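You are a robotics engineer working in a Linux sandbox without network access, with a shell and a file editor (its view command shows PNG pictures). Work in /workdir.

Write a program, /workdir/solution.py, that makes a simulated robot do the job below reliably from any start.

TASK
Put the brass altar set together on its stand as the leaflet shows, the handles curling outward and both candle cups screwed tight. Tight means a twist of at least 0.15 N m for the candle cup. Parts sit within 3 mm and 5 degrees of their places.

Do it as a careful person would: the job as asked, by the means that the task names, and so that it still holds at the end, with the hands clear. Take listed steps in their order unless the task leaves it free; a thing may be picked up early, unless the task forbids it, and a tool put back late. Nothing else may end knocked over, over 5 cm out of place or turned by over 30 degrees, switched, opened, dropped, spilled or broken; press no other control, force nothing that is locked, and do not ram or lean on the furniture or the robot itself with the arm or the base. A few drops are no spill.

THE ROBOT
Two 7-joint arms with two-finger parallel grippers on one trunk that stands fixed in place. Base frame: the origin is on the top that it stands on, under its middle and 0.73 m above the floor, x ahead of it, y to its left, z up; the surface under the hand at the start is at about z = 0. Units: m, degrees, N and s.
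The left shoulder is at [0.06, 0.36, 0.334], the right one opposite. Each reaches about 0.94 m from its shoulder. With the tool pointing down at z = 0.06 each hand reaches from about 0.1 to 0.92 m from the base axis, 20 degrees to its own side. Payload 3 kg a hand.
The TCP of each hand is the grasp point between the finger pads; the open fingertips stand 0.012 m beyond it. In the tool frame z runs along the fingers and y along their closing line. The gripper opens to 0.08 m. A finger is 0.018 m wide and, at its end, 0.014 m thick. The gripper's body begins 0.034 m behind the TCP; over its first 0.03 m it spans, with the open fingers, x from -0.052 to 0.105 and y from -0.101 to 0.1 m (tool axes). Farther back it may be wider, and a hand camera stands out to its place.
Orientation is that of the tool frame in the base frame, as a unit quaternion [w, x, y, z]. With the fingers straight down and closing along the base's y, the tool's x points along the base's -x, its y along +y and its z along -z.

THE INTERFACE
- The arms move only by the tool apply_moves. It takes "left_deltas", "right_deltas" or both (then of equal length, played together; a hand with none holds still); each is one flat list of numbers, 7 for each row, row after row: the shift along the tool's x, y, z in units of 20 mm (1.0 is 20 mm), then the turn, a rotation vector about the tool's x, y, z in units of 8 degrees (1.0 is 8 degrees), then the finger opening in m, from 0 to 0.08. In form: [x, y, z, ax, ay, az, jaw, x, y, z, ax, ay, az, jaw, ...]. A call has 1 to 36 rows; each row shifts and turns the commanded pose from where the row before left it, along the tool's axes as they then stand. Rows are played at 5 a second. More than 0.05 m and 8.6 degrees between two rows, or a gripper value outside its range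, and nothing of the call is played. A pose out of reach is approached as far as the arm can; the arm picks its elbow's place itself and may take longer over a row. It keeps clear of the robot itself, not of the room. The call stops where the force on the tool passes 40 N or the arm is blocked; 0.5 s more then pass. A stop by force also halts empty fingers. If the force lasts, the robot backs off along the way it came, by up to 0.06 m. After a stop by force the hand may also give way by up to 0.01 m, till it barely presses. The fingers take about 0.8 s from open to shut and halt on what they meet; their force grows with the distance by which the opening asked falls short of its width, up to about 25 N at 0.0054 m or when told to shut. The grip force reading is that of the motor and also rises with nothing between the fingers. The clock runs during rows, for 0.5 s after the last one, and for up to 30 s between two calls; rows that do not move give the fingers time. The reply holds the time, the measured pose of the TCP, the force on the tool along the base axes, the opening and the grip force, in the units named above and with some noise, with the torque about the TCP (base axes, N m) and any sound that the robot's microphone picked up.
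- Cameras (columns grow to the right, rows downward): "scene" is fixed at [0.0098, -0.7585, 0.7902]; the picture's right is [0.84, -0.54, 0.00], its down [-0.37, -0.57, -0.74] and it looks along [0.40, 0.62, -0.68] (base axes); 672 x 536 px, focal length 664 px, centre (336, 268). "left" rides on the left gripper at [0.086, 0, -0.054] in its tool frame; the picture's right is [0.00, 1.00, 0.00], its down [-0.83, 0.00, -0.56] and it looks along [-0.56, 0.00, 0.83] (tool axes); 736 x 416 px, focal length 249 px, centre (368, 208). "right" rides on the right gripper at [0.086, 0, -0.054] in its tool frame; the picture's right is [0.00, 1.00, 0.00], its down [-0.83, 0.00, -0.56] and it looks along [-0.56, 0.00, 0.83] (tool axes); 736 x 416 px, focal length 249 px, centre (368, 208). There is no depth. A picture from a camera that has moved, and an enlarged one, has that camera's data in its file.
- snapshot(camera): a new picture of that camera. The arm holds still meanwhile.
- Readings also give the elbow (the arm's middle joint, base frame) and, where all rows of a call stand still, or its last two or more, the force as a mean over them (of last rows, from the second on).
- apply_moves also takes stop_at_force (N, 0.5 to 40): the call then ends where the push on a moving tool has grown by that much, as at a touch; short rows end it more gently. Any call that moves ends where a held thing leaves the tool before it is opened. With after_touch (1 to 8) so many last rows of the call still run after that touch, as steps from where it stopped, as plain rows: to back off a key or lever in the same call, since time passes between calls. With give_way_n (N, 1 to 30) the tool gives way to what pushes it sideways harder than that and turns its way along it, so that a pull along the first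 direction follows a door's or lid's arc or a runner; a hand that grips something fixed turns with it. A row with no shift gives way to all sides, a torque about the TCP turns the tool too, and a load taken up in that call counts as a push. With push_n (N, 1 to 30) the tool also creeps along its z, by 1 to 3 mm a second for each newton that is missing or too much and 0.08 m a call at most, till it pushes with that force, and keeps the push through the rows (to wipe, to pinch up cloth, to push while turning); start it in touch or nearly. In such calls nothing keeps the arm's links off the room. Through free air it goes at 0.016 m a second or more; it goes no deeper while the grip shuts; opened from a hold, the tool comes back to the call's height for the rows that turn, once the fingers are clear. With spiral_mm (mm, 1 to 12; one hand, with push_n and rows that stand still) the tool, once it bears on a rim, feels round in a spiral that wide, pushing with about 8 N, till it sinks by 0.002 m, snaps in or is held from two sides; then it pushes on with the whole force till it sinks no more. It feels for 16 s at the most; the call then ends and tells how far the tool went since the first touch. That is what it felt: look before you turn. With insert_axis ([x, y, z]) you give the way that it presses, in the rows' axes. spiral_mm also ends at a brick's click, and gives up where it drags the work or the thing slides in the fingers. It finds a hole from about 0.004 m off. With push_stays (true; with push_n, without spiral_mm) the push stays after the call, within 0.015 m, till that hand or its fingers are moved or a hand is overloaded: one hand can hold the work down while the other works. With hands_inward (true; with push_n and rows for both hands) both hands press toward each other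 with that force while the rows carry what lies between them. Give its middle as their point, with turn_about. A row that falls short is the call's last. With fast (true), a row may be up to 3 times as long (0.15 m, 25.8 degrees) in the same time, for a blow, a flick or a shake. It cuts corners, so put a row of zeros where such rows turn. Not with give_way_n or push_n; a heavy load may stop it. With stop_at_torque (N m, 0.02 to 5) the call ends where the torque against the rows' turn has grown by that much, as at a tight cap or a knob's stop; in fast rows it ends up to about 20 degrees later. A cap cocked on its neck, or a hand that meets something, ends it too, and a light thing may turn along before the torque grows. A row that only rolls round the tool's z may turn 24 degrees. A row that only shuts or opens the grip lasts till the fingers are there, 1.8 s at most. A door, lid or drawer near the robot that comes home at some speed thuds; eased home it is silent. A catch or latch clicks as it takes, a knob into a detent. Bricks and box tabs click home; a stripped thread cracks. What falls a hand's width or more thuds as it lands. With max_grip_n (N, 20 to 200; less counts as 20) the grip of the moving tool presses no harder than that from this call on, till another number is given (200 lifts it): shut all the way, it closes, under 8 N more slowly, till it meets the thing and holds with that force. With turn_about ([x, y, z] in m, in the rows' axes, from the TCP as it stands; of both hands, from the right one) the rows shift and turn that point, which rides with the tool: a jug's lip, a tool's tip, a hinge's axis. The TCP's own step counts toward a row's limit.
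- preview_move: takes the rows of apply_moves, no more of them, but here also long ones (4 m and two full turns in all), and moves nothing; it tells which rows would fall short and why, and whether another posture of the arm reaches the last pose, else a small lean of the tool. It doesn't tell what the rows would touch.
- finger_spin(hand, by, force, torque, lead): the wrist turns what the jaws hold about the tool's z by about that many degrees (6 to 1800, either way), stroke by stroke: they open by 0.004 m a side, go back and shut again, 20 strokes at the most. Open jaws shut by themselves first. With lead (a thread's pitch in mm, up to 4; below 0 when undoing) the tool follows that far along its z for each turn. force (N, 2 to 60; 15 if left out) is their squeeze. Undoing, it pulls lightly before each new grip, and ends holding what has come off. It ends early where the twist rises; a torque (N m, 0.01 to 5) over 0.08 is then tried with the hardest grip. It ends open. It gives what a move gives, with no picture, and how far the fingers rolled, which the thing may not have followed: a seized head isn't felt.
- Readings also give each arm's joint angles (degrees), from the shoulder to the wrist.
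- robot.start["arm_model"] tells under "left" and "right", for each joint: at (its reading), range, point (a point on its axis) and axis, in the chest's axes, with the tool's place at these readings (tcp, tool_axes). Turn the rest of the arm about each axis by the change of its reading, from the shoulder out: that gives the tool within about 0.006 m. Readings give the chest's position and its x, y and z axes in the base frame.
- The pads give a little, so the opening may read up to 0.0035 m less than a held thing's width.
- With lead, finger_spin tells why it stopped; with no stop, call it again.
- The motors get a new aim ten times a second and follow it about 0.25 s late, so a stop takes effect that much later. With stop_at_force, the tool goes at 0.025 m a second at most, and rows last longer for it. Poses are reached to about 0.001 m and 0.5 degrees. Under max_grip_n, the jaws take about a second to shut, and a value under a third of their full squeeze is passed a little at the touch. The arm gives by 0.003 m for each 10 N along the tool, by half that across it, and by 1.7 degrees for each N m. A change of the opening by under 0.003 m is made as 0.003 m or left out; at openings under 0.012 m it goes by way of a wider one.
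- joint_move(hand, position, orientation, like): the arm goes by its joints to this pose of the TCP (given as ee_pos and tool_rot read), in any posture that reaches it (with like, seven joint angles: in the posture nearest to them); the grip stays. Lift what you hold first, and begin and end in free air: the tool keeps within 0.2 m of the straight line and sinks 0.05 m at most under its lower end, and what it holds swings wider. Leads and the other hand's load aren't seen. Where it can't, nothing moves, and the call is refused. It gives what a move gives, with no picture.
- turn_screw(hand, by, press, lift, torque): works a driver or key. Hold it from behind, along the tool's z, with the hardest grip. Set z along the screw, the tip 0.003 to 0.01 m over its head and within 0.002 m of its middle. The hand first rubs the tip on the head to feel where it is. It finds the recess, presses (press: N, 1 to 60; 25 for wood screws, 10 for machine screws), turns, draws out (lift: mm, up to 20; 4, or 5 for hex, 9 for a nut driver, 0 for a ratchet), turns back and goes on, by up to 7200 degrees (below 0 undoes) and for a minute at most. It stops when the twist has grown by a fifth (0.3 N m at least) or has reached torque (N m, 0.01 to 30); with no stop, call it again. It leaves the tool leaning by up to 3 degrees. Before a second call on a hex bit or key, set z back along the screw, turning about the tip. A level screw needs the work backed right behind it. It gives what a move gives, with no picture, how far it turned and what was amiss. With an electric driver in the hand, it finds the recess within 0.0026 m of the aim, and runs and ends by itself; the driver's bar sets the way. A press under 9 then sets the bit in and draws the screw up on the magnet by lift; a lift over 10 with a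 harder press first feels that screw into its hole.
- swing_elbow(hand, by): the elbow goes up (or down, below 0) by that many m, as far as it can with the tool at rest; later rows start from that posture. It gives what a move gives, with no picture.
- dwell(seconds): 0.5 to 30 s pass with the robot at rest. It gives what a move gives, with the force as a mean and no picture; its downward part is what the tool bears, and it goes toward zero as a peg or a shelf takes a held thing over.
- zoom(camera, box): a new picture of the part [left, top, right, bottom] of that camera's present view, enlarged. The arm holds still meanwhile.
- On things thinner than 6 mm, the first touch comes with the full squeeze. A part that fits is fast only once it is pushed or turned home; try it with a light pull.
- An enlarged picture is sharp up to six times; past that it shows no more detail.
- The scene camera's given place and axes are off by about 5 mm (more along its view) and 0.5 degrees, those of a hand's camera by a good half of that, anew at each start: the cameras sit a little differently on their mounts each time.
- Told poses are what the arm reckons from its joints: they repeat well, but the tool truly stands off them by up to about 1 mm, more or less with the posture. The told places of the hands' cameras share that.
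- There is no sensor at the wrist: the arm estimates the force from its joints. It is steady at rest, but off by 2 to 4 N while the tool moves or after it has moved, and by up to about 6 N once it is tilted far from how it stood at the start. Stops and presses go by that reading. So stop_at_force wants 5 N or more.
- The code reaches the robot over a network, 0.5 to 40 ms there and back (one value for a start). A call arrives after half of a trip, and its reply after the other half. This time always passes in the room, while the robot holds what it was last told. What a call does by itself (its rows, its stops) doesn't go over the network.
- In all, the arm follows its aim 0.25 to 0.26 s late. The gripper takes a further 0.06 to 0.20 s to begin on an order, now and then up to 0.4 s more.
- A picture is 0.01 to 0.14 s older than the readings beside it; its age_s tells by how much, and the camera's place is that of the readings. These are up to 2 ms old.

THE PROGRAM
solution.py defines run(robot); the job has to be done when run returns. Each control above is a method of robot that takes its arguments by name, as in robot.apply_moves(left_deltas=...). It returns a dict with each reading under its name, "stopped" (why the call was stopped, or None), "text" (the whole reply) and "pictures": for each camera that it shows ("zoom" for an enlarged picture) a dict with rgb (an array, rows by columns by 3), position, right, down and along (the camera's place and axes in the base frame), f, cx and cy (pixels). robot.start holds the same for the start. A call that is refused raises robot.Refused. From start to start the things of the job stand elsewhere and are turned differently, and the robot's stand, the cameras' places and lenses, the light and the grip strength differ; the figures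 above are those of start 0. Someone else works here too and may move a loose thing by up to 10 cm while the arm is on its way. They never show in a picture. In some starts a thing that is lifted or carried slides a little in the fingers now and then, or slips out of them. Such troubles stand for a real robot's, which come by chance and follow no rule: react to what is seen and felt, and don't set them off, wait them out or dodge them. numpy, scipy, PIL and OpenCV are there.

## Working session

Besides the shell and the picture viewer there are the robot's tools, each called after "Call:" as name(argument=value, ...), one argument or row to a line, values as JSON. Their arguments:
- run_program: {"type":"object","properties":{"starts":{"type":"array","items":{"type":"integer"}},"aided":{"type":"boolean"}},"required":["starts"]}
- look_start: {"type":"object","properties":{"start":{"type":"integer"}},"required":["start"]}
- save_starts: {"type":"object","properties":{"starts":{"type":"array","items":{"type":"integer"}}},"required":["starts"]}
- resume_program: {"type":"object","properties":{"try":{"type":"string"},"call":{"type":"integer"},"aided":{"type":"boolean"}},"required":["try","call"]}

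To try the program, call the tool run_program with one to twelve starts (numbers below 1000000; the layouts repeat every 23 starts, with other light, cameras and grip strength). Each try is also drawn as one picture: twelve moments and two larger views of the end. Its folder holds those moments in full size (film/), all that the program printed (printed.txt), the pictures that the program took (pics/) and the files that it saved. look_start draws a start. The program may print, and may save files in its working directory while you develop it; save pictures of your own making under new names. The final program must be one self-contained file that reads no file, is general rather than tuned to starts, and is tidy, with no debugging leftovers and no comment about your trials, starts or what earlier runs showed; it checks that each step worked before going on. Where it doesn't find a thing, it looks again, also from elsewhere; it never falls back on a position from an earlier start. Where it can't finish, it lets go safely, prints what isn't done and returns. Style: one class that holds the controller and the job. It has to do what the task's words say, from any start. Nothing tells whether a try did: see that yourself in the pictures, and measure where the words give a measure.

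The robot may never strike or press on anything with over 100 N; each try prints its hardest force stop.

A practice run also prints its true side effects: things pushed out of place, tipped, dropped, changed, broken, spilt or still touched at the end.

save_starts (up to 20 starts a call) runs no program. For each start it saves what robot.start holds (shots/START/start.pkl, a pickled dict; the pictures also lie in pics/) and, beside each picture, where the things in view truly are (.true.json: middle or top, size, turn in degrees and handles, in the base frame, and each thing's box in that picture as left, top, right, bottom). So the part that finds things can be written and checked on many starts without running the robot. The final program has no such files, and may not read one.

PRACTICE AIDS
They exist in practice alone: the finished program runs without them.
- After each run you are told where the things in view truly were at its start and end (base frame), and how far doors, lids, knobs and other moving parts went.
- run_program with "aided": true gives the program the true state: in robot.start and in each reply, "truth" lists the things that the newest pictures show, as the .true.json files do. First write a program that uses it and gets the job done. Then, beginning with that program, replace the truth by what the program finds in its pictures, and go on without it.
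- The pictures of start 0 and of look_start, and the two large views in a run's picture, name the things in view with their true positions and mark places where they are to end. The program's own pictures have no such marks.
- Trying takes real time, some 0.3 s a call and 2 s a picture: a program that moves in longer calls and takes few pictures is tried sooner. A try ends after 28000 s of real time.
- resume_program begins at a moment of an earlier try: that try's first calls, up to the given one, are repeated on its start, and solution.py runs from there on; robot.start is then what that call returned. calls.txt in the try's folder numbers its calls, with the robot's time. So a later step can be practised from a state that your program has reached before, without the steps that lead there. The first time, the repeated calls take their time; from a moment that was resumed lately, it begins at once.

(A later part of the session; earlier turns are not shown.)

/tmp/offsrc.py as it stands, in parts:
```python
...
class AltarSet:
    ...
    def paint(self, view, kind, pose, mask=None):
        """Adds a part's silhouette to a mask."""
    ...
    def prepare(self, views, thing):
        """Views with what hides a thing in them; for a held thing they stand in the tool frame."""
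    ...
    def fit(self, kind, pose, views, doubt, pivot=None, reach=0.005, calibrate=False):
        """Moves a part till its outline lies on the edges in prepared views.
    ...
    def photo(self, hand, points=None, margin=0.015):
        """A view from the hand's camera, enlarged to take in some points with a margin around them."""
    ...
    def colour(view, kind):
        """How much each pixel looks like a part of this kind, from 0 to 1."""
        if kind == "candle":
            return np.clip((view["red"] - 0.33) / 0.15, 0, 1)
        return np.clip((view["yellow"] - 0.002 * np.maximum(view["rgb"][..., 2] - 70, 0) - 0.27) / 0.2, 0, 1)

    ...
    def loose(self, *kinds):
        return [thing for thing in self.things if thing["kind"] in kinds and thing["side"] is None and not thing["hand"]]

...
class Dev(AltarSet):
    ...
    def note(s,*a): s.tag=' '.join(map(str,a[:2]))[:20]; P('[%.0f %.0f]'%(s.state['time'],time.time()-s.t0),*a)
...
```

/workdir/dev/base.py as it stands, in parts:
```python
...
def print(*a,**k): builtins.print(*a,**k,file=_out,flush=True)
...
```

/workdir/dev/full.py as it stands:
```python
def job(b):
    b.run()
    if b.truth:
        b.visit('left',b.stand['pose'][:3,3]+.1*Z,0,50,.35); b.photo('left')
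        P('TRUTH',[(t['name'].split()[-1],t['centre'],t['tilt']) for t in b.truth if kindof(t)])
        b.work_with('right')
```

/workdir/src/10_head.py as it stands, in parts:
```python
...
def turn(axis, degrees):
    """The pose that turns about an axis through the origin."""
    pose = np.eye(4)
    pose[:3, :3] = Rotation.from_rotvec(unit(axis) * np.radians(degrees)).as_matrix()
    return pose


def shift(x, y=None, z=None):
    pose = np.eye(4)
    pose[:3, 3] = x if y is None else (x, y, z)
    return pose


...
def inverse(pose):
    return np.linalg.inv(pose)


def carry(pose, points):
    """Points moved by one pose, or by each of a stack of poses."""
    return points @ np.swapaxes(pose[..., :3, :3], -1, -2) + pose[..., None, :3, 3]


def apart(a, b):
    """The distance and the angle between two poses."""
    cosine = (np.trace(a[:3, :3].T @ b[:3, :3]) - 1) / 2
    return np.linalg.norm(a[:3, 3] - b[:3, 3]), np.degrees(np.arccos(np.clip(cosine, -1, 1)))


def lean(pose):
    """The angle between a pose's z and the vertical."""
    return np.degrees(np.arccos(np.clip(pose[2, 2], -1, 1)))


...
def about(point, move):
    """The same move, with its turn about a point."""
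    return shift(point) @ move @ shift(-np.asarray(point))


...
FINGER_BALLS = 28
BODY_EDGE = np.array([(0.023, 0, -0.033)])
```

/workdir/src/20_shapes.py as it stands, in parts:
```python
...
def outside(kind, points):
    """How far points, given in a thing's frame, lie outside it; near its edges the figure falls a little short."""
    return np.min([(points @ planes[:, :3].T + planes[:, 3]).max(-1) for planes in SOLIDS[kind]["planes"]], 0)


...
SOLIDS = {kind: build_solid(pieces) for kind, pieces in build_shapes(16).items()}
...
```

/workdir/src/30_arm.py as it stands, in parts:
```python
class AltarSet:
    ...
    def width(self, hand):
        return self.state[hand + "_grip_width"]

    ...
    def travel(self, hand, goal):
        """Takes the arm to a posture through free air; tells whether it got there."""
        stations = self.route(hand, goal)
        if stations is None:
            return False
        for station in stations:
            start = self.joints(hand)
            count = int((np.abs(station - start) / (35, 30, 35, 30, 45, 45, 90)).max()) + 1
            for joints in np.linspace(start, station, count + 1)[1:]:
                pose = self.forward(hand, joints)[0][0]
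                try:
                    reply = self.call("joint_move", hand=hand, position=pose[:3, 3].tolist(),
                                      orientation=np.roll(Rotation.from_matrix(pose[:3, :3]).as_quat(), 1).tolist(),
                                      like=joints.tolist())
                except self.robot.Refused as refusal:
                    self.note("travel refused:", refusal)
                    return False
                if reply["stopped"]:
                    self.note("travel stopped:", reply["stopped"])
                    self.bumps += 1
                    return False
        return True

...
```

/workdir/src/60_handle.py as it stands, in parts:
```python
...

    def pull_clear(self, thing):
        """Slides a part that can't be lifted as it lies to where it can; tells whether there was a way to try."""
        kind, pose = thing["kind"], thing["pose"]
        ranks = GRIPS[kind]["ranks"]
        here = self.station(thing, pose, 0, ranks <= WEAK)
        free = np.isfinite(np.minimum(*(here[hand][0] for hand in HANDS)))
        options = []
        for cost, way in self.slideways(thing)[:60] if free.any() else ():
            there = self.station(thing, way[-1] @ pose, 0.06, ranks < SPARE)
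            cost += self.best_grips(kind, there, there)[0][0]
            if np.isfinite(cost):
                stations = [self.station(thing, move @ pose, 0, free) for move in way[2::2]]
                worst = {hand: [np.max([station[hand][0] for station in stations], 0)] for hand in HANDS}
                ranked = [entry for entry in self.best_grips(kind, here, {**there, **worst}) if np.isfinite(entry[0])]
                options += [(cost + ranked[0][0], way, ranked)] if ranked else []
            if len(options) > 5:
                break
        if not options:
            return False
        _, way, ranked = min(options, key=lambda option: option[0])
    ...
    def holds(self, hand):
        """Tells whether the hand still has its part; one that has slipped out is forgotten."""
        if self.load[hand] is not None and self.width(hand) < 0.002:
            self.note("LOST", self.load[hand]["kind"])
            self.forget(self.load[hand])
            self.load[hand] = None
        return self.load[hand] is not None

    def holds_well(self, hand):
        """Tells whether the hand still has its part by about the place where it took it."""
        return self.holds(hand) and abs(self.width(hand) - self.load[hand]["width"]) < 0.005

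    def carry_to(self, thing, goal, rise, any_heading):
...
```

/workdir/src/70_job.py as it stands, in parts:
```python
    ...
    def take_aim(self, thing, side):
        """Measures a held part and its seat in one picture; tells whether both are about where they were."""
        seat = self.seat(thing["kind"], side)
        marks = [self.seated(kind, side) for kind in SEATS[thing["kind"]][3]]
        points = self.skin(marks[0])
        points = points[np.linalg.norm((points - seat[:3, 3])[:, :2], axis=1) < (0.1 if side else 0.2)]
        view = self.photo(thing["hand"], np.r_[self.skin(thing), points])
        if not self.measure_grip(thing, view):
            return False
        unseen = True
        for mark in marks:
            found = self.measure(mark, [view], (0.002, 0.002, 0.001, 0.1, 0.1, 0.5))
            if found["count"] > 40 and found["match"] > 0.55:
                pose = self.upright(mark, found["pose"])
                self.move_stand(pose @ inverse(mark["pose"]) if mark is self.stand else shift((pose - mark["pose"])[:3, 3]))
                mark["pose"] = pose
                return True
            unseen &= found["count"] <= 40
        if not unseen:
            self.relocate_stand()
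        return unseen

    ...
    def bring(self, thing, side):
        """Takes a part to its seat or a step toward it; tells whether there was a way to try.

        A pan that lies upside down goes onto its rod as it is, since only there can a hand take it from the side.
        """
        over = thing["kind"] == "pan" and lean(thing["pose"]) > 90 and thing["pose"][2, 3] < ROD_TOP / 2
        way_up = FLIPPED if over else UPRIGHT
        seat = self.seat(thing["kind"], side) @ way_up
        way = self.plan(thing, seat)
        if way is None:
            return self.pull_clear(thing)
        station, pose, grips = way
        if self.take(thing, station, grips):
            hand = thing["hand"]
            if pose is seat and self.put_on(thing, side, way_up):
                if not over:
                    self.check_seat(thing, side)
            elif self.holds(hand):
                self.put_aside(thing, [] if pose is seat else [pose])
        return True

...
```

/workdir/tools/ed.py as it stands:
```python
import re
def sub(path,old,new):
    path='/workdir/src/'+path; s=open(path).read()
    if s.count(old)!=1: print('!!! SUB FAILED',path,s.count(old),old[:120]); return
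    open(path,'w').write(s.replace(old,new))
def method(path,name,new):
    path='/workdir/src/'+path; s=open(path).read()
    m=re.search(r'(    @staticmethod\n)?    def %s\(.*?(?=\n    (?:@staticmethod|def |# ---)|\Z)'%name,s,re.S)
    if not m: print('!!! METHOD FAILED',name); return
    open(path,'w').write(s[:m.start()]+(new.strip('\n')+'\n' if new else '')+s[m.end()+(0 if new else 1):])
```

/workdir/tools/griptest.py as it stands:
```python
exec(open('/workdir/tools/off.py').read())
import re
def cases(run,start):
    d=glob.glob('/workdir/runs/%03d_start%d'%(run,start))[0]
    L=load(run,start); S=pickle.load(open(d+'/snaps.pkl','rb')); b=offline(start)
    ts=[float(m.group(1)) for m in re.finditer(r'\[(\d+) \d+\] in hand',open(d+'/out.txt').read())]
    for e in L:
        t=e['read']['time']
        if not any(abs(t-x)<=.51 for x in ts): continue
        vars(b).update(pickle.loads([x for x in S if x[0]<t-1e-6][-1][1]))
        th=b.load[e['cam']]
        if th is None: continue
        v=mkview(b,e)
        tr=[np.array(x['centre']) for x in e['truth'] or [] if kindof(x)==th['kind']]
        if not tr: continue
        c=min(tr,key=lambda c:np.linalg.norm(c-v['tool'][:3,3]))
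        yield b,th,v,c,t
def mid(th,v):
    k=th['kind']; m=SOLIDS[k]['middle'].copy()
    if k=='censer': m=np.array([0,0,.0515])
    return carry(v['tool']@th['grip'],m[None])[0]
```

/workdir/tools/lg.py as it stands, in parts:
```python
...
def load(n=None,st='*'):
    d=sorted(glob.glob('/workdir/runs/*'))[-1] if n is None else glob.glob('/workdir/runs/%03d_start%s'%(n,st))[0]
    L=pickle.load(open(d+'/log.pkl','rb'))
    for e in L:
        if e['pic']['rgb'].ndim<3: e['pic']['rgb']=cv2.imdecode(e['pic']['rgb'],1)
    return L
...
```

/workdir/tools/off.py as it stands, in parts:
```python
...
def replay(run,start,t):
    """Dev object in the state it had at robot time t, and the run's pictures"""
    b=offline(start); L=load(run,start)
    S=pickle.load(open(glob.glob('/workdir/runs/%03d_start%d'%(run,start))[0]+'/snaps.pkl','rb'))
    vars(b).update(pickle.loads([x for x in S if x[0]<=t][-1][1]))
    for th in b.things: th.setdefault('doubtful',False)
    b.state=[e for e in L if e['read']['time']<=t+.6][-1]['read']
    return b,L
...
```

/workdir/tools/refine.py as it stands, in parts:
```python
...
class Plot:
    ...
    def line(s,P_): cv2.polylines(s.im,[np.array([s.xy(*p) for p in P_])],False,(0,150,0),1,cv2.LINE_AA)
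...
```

View /workdir/pics/m1.png

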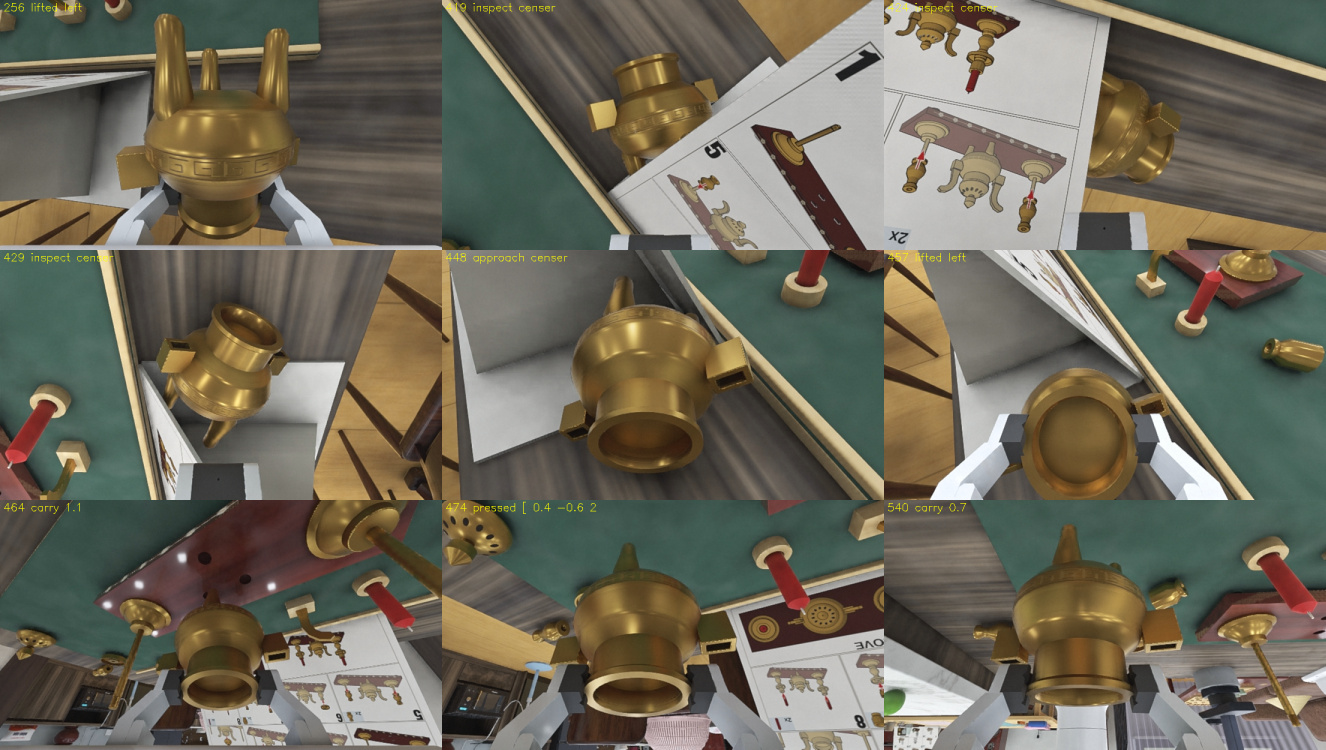

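```bash
cd /workdir && cat > /tmp/e1.py <<'E'
exec(open('/workdir/tools/ed.py').read())
method('60_handle.py','measure_grip','''    def find_in_hand(self, thing, view):
        """The best fit of a held part that may have slid in the fingers or swung about their closing line."""
        kind, view = thing["kind"], self.prepare([view], thing)[0]
        tint = (2 * self.colour(view, kind) - 1) * (view["hidden"] == 0)
        poses = [shift(x, 0, z) @ about(PINCH, turn(Y, angle)) @ thing["grip"]
                 for x, z, angle in product((-0.007, 0, 0.007), (-0.007, 0, 0.007, 0.014), range(-120, 121, 12))]
        poses.sort(key=lambda pose: -tint[self.paint(view, kind, pose) > 0].sum())
        fits = [self.fit(kind, pose, [view], (0.003, 0.002, 0.003, 4, 8, 4), PINCH) for pose in poses[:12]]
        return max(fits, key=lambda found: found["match"] * min(found["count"], 100))

    def measure_grip(self, thing, view):
        """Measures how a part sits in the fingers; tells whether it has stayed put. One that isn't found is in doubt."""
        views = self.prepare([view], thing)
        found = self.fit(thing["kind"], thing["grip"], views, (0.001, 0.001, 0.001, 0.5, 0.3, 0.5), PINCH)
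        steps = [np.eye(4)]
        if found["match"] < 0.7:
            steps += [shift(x, 0, z) for x in (-0.006, 0, 0.006) for z in (-0.006, 0, 0.006, 0.012)]
            steps += [about(PINCH, turn(Y, angle)) for angle in (-30, -15, 15, 30)]
        for i, step in enumerate(steps):
            doubt = (0.003, 0.001, 0.003, 2, 8, 2) if i else (0.001, 0.001, 0.001, 1, 3, 1)
            other = self.fit(thing["kind"], step @ thing["grip"], views, doubt, PINCH)
            if other["count"] > 35 and other["match"] > max(found["match"] + (0.15 if i else 0.04), 0.65):
                found = other
        if found["match"] < 0.35 and found["count"] > 60:
            found = self.find_in_hand(thing, self.photo(thing["hand"]))
            thing["doubtful"] = found["match"] < 0.55 or found["count"] < 35
        self.note("in hand", thing["kind"], "%.2f" % found["match"], found["count"], "foot", (found["pose"] - thing["grip"])[:3, 3] * 1000, Rotation.from_matrix((found["pose"] @ inverse(thing["grip"]))[:3, :3]).as_rotvec(degrees=True), "w", self.width(thing["hand"]))
        distance, angle = apart(thing["grip"], found["pose"])
        if found["match"] < 0.55 or found["count"] < 25:
            return not thing["doubtful"]
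        thing["grip"] = found["pose"]
        return distance < 0.006 and angle < 6
''')
sub('10_head.py','''BODY_EDGE = np.array([(0.023, 0, -0.033)])
''','''BODY_EDGE, PINCH = np.array([(0.023, 0, -0.033)]), (0, 0, 0.003)
''')
sub('60_handle.py','''        return self.holds(hand) and abs(self.width(hand) - self.load[hand]["width"]) < 0.005
''','''        thing = self.load[hand]
        return self.holds(hand) and abs(self.width(hand) - thing["width"]) < 0.005 and not thing["doubtful"]
''')
sub('30_arm.py','''                    self.bumps += 1
''','''                    self.bumps += "left the tool" not in reply["stopped"]
''')
sub('60_handle.py','''    def pull_clear(self, thing):
''','''    def under_leaflet(self, kind, pose):
        """Tells whether a part reaches in under the leaflet, which stands like a tent."""
        return outside("leaflet", carry(inverse(self.leaflet["pose"]) @ pose, SOLIDS[kind]["skin"])).min() < -0.012

    def pull_clear(self, thing):
''')
sub('60_handle.py','''            if np.isfinite(cost):
                stations = [''','''            if np.isfinite(cost) and not self.under_leaflet(kind, way[-1] @ pose):
                stations = [''')
sub('70_job.py','''        over = thing["kind"] == "pan" and''','''        if self.under_leaflet(thing["kind"], thing["pose"]) and self.pull_clear(thing):
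            return True
        over = thing["kind"] == "pan" and''')
E
python3 /tmp/e1.py; cat > /tmp/a.py <<'E'
exec(open('/workdir/tools/griptest.py').read())
for b,th,v,c,t in cases(32,46):
    if t<400 or t>480: continue
    t0=time.time(); f=b.find_in_hand(th,v)
    print(t,'%.2f'%f['match'],f['count'],(c-mid(dict(th,grip=f['pose']),v))*1000,'lean %.0f'%lean(v['tool']@f['pose']),'%.1fs'%(time.time()-t0))
b,L=replay(32,46,429.5)
th=b.loose('censer')[0]
print(b.under_leaflet('censer',th['pose']))
class Stop(Exception): pass
def g(*a): raise Stop
b.grasp=g
try: print(b.pull_clear(th))
except Stop: pass
E
python3 /tmp/a.py
```

```text
456.7 0.66 203 [-1.093 -0.845 -1.28 ] lean 23 0.3s
464.0 0.55 218 [-0.558  0.098 -0.133] lean 16 0.3s
474.5 0.49 307 [-5.359  1.112  2.793] lean 15 0.3s
True
[429 5] pull censer 6 [ 0. 70.  0.] 0
```

```bash
cd /workdir && for s in 25 27 32 34 36 38 43; do echo "== $s"; awk '/=======/{st=$4" "$5} /spiral/{print st, "|", prev, "->", $0} {prev=$0}' runs/032_start$s/out.txt | sed -E 's/(left|right) \[[^]]*\] F.*-> / -> /; s/stops so far: [0-9]*, the hardest at 40 N//; s/stopped in row . \((left|right) hand\)://' | cut -c1-170; done
```

```text
== 25
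cup 1 | [648 951] pressed [-0.1 -0.   8.7] miss [-0.3  0.2 -0.4]  -> [653 961] spiral [0.553 2.96  1.362]   it sank and bears again, or is held from two sides; the comman
cup -1 | [824 1175] pressed [ 1.1 -1.1  5.9] miss [ 0.5  0.1 -0.1]  -> [830 1189] spiral [ 0.872 -2.228  0.898]   it sank and bears again, or is held from two sides; the 
== 27
cup -1 | [816 1191] pressed [-0.1  0.5  5.3] miss [-0.5  0.2  0.1]  -> [830 1228] spiral [-3.427  0.719 -3.662]  head pan, tilt: [-3.1, 61.0]  it sank and bears again, or
== 32
cup -1 | [740 1121] pressed [0.  0.6 2.9] miss [0.2 0.1 0.3]  -> [744 1133] spiral [0.027 0.602 2.887]   it sank and bears again, or is held from two sides; the commanded
== 34
stem 1 | [404 702] pressed [-0.5 -0.4 71.5] miss [0.9 0.  0.5]  -> [415 734] spiral [-6.954 -1.982 -3.896]   it sank and bears again, or is held from two sides; the comma
== 36
cup -1 | [779 1125] pressed [ 0.3 -0.4  2.8] miss [ 0.2 -0.1 -0.3]  -> [784 1136] spiral [ 0.34  -0.361  2.817]   it sank and bears again, or is held from two sides; the 
cup -1 | [795 1156] pressed [ 0.2 -0.8  3. ] miss [0.1 0.1 0.3]  -> [800 1169] spiral [ 0.174 -1.021  2.952]   it sank and bears again, or is held from two sides; the com
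cup -1 | [814 1198] pressed [-0.3 -1.3  4.4] miss [-0.1  0.1 -0.1]  -> [831 1244] spiral [-1.109 -2.356  5.141]  right [ 0.334 -0.132  0.18 ] F [1.1, 2.2, -1.4] w 0.0254 
cup -1 | [843 1263] pressed [-0.1 -1.1  8.8] miss [-0.3 -0.1 -0.4]  -> [848 1277] spiral [-0.425 -1.583  4.479]   it sank and bears again, or is held from two sides; the 
candle 1 | [1046 1523] pressed [ 0.3  0.1 20. ] miss [-0.1  0.  -0.3]  -> [1054 1541] spiral [4.307 0.143 1.772]   it sank and bears again, or is held from two sides; the
== 38
cup -1 | [853 1236] pressed [0.7 0.1 3.3] miss [-0.5  0.  -0.2]  -> [858 1250] spiral [0.741 0.132 3.341]    it sank and bears again, or is held from two sides; the comma
cup -1 | [872 1278] pressed [ 0.6 -0.4  2.5] miss [ 0.3  0.4 -0.5]  -> [878 1292] spiral [ 0.513 -0.55   2.523]    it sank and bears again, or is held from two sides; the
candle 1 | [1113 1639] pressed [ 0.4 -0.1 17.3] miss [ 0.4 -0.1 -0.1]  -> [1119 1656] spiral [-1.586 -1.235 -1.374]    it sank and bears again, or is held from two sides;
candle -1 | [1174 1720] pressed [ 0.  -0.2 18.3] miss [ 0.   0.2 -0.3]  -> [1183 1745] spiral [-3.173 -1.233 -0.382]    it sank and bears again, or is held from two sides
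candle 1 | [1276 1849] pressed [ 0.3  0.  18.3] miss [ 0.3 -0.3  0.5]  -> [1284 1875] spiral [-2.825 -0.57  -0.349]    it sank and bears again, or is held from two sides;
== 43
pan 1 | [571 877] pressed [ 0.2  0.  24.8] miss [ 1.  -0.4  0.1]  -> [576 885] spiral [-1.241  1.332 -0.895]   it sank and bears again, or is held from two sides; the com
candle 1 | [1034 1463] pressed [-0.4 -0.2 18.4] miss [-0.3  0.2 -0.5]  -> [1051 1509] spiral [-0.805  1.802 18.33 ]  right [0.343 0.22  0.238] F [-1.7, 0.6, 5.9] w 0.0153
candle 1 | [1086 1560] pressed [-0.1  0.4 17.8] miss [-0.1  0.1 -0.9]  -> [1091 1570] spiral [-2.273  1.374 -0.303]   it sank and bears again, or is held from two sides; 
```

```bash
cd /workdir && wc -l src/*.py dev/common.py dev/full.py && cat build.sh
```

```text
    98 src/10_head.py
   199 src/20_shapes.py
   306 src/30_arm.py
   186 src/40_see.py
   377 src/50_find.py
   389 src/60_handle.py
   243 src/70_job.py
     4 src/99_run.py
    79 dev/common.py
     6 dev/full.py
  1887 total
#!/bin/bash
cd /workdir
if [ -n "$1" ]; then cat $(ls src/*.py | grep -v 99_) dev/common.py "$@" > solution.py; else cat src/*.py > solution.py; fi
python3 -m py_compile solution.py
```

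```bash
cd /workdir && cat src/70_job.py src/99_run.py
```

```text
    # ------------------------------------------------------------ the job

    def seated(self, kind, side):
        """The part of a kind that sits in the middle or on that side, or None; the stand itself is there too."""
        return next((thing for thing in self.things if thing["kind"] == kind and
                     (thing["side"] in (0, side) or kind == "stand")), None)

    def seat(self, kind, side):
        """The pose in which a part belongs."""
        base, height = SEATS[kind][:2]
        place = turn(Z, 90 - 90 * side) @ shift(0, EAR_Y, 0) if kind == "handle" else shift(0, side * ROD_Y, 0)
        return self.seated(base, side)["pose"] @ place @ shift(0, 0, height)

    def take_aim(self, thing, side):
        """Measures a held part and its seat in one picture; tells whether both are about where they were."""
        seat = self.seat(thing["kind"], side)
        marks = [self.seated(kind, side) for kind in SEATS[thing["kind"]][3]]
        points = self.skin(marks[0])
        points = points[np.linalg.norm((points - seat[:3, 3])[:, :2], axis=1) < (0.1 if side else 0.2)]
        view = self.photo(thing["hand"], np.r_[self.skin(thing), points])
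        if not self.measure_grip(thing, view):
            return False
        unseen = True
        for mark in marks:
            found = self.measure(mark, [view], (0.002, 0.002, 0.001, 0.1, 0.1, 0.5))
            if found["count"] > 40 and found["match"] > 0.55:
                pose = self.upright(mark, found["pose"])
                self.move_stand(pose @ inverse(mark["pose"]) if mark is self.stand else shift((pose - mark["pose"])[:3, 3]))
                mark["pose"] = pose
                return True
            unseen &= found["count"] <= 40
        if not unseen:
            self.relocate_stand()
        return unseen

    def push_home(self, thing, goal):
        """Lowers a held part into its seat, feeling round for the way in if it lands on a rim; tells whether it sits."""
        hand, depth = thing["hand"], SEATS[thing["kind"]][2]
        tool = goal @ inverse(thing["grip"])
        self.creep(hand, tool, np.outer(depth + np.array([0.015, 0.008, 0.003]), Z), 10)
        height, felt = self.tool(hand)[2, 3] - tool[2, 3], False
        home = np.clip(0.15 * depth, 0.0025, 0.0045)
        for _ in range(7):
            start, before = self.tool(hand), height
            end, stride = (0.006, 0.004) if height > 0.015 else (-0.007, 0.0025)
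            stopped = self.slide(hand, shift(0, 0, end - height) @ start, stride=stride, stop_at_force=10)
            height = self.tool(hand)[2, 3] - tool[2, 3]
            self.show(hand, "pressed %s miss %s" % (((self.tool(hand) - tool)[:3, 3] * 1000).round(1), self.miss.round(1)))
            if not self.holds(hand) or height < (home if stopped else 0):
                return self.holds(hand) and bool(stopped)
            if before - height < 0.001:
                if felt or height > depth + 0.006:
                    self.bumps += not felt
                    break
                self.play(hand, [np.zeros(6)] * 3, push_n=9, spiral_mm=2.5, insert_axis=(-start[2, :3]).tolist())
                self.show(hand, "spiral %s %s" % ((self.tool(hand) - tool)[:3, 3] * 1000, self.state["text"].split("]]")[-1].replace("\n", " ")))
                height, felt = self.tool(hand)[2, 3] - tool[2, 3], True
                if height < home:
                    return self.holds(hand)
        return False

    def put_on(self, thing, side, way_up):
        """Sets a held part on its seat and lets go; tells whether it did."""
        hand, kind = thing["hand"], thing["kind"]
        rise = SEATS[kind][2] + 0.025
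        for _ in range(4):
            seat = self.seat(kind, side)
            goal, opening = self.carry_to(thing, seat @ way_up, rise, kind in ROUND)
            if goal is None:
                return False
            if not self.take_aim(thing, side):
                continue
            goal = self.seat(kind, side) @ inverse(seat) @ goal
            if self.push_home(thing, goal):
                self.let_go(thing, opening)
                return True
            above = (goal @ inverse(thing["grip"]) - self.tool(hand))[2, 3] + rise
            self.slide(hand, shift(0, 0, above) @ self.tool(hand), stride=0.01)
            if not self.holds(hand):
                return False
            if self.over_felt(thing):
                self.measure_grip(thing, self.photo(hand, self.skin(thing)))
        return False

    def check_seat(self, thing, side, felt=True):
        """Looks whether a part is in its place, askew there or gone, and notes which. If it was felt to sit there,
        it is taken to be there unless the pictures show otherwise."""
        kind, hand = thing["kind"], self.working
        seat = self.seat(kind, side)
        released = thing["pose"]
        thing.update(pose=seat, side=side)

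        def in_place(pose):
            offset, slack = (pose - seat)[:3, 3], 2 if kind == "cup" else 1
            return (np.linalg.norm(offset[:2]) < 0.004 and abs(offset[2]) < 0.0025 * slack
                    and (lean(pose) if kind in ROUND else apart(pose, seat)[1]) < 5 * slack)

        found = self.measure(thing, [self.photo(hand, self.skin(thing))], (0.0015, 0.0015, 0.001, 1, 1, 2))
        if found["count"] < 60 or found["match"] < 0.65 or not in_place(found["pose"]):
            views = self.close_views(self.middle(thing), 0.07, (35, 45, 45), [hand])
            found = self.measure(thing, views, (0.0015, 0.0015, 0.001, 1, 1, 2))
            for view in views:
                view["blind"] = self.blind(view, self.others(thing))
            thing["doubtful"] = True
            self.tried = []
            rise = shift(0, 0, min(SEATS[kind][2], 0.015) / 2)
            other = max((self.trial(kind, pose, views) for pose in (released, rise @ seat, rise @ rise @ seat)),
                        key=lambda trial: trial["match"])
            filled, seen, _ = self.filling(kind, seat, views)
            thing["doubtful"] = False
            self.note("askew?", "%.2f" % other["match"], other["count"], (other["pose"] - seat)[:3, 3] * 1000, "lean %.1f" % lean(other["pose"]), "fill %.2f" % (filled / seen))
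            if other["match"] > max(0.55, found["match"] + 0.15) and other["count"] > 40:
                found = other
                if not in_place(found["pose"]):
                    thing.update(pose=found["pose"], side=None)
            elif found["match"] < 0.45 and (filled < 0.55 * seen - 1e-6 or not felt):
                self.note("not there", kind)
                self.forget(thing)
                return False
        if thing["side"] is not None and found["match"] > 0.6 and in_place(found["pose"]):
            thing["pose"] = self.upright(thing, found["pose"])
        self.note("seat", kind, thing["side"], (thing["pose"] - seat)[:3, 3] * 1000, "lean %.1f" % lean(found["pose"]))
        return thing["side"] is not None

    def bring(self, thing, side):
        """Takes a part to its seat or a step toward it; tells whether there was a way to try.

        A pan that lies upside down goes onto its rod as it is, since only there can a hand take it from the side.
        """
        if self.under_leaflet(thing["kind"], thing["pose"]) and self.pull_clear(thing):
            return True
        over = thing["kind"] == "pan" and lean(thing["pose"]) > 90 and thing["pose"][2, 3] < ROD_TOP / 2
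        way_up = FLIPPED if over else UPRIGHT
        seat = self.seat(thing["kind"], side) @ way_up
        way = self.plan(thing, seat)
        if way is None:
            return self.pull_clear(thing)
        station, pose, grips = way
        if self.take(thing, station, grips):
            hand = thing["hand"]
            if pose is seat and self.put_on(thing, side, way_up):
                if not over:
                    self.check_seat(thing, side)
            elif self.holds(hand):
                self.put_aside(thing, [] if pose is seat else [pose])
        return True

    def fit_part(self, kind, side):
        """Brings a part of this kind to its seat; tells whether it sits there."""
        self.failures, self.alarms = [], []
        passed = 0
        for _ in range(12):
            if self.seated(kind, side) or self.bumps > MOST_BUMPS:
                break
            self.settle_doubts()
            seat = self.seat(kind, side)
            if self.missing() != self.lost or not self.loose(kind):
                if kind in self.missing() and self.check_seat(self.add(kind, seat), side, felt=False):
                    break
                self.search()
            candidates = sorted(self.loose(kind), key=lambda thing: np.linalg.norm(self.middle(thing) - seat[:3, 3]))
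            if passed >= len(candidates):
                break
            thing = self.inspect(candidates[passed])
            if thing is not None and thing["kind"] == kind and not self.audit([self.photo(self.working)]):
                passed += not self.bring(thing, side)
        return self.seated(kind, side) is not None

    def spin(self, hand, degrees):
        """Turns a cup with the fingers till it is tight or has turned so far; tells whether it came tight."""
        while abs(degrees) > 10:
            reply = self.call("finger_spin", hand=hand, by=float(np.clip(degrees, -1800, 1800)), force=15, torque=TWIST,
                              lead=float(np.copysign(PITCH, degrees)))
            self.show(hand, "spun %s " % reply.get("fingers rolled") + reply["text"].split("]]")[-1].replace("\n", " "))
            if reply["stopped"]:
                return "torque asked for" in reply["stopped"]
            degrees -= np.copysign(max(abs(reply.get("fingers rolled", degrees)), 90), degrees)
            if degrees * reply.get("fingers rolled", 0) < 0:
                break
        return False

    def tighten(self, side):
        """Screws down the cup that stands on a rod; tells whether it is home and tight."""
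        cup = self.seated("cup", side)
        home = self.stand["pose"] @ shift(0, side * ROD_Y, CUP_HOME)
        cocked = False
        for _ in range(3):
            station = self.station(cup, cup["pose"], 0.05, GRIPS["cup"]["styles"] == 0)
            ways = [way[1:] for way in self.best_grips("cup", station, station) if np.isfinite(way[0])]
            chosen = self.approach(cup, station, ways)
            if chosen is None:
                if self.check_seat(cup, side):
                    continue
                return False
            hand, number = chosen
            if cocked:
                self.spin(hand, -400)
            tight = self.spin(hand, 2800)
            self.set_jaw(hand, station["openings"][number])
            self.slide(hand, self.tool(hand) @ STANDOFF, stride=0.012)
            cup["pose"] = shift(0, 0, 0.0015) @ home
            views = self.close_views(self.middle(cup), 0.04, (20, 25), [hand])
            found = self.measure(cup, views, (0.002, 0.002, 0.003, 2, 2, 2))
            high = found["match"] > 0.6 and found["pose"][2, 3] > home[2, 3] + 0.002
            if tight and not high:
                cup["pose"] = home
                return True
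            cocked = tight
        return False

    def assemble(self, steps):
        """Works through the steps in their order, taking each off the list once it is done."""
        while steps:
            kind, side = steps[0]
            self.note("=======", kind, side)
            if not any(self.fit_part(kind, side) and (kind != "cup" or self.tighten(side)) for _ in range(2)):
                return
            steps.pop(0)

    def upset(self):
        """The steps of the loosely fitted parts on top that no longer sit in their places."""
        self.note("======= review")
        return [(kind, side) for kind, side in STEPS if kind in ("handle", "lid", "candle")
                and not self.check_seat(self.seated(kind, side), side)]

    def run(self):
        steps = list(STEPS)
        try:
            if self.survey():
                self.assemble(steps)
            if not steps:
                steps = self.upset()
                self.assemble(steps)
        except self.robot.Refused as refusal:
            print("A move was refused:", refusal)
        for hand in HANDS:
            if self.holds(hand):
                self.put_aside(self.load[hand])
        for hand in HANDS:
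            self.work_with(hand)
        names = [{1: "left ", 0: "", -1: "right "}[side] + kind for kind, side in steps]
        print("Not done: " + ", ".join(names) if names else "The altar set is assembled.")


def run(robot):
    AltarSet(robot).run()
```

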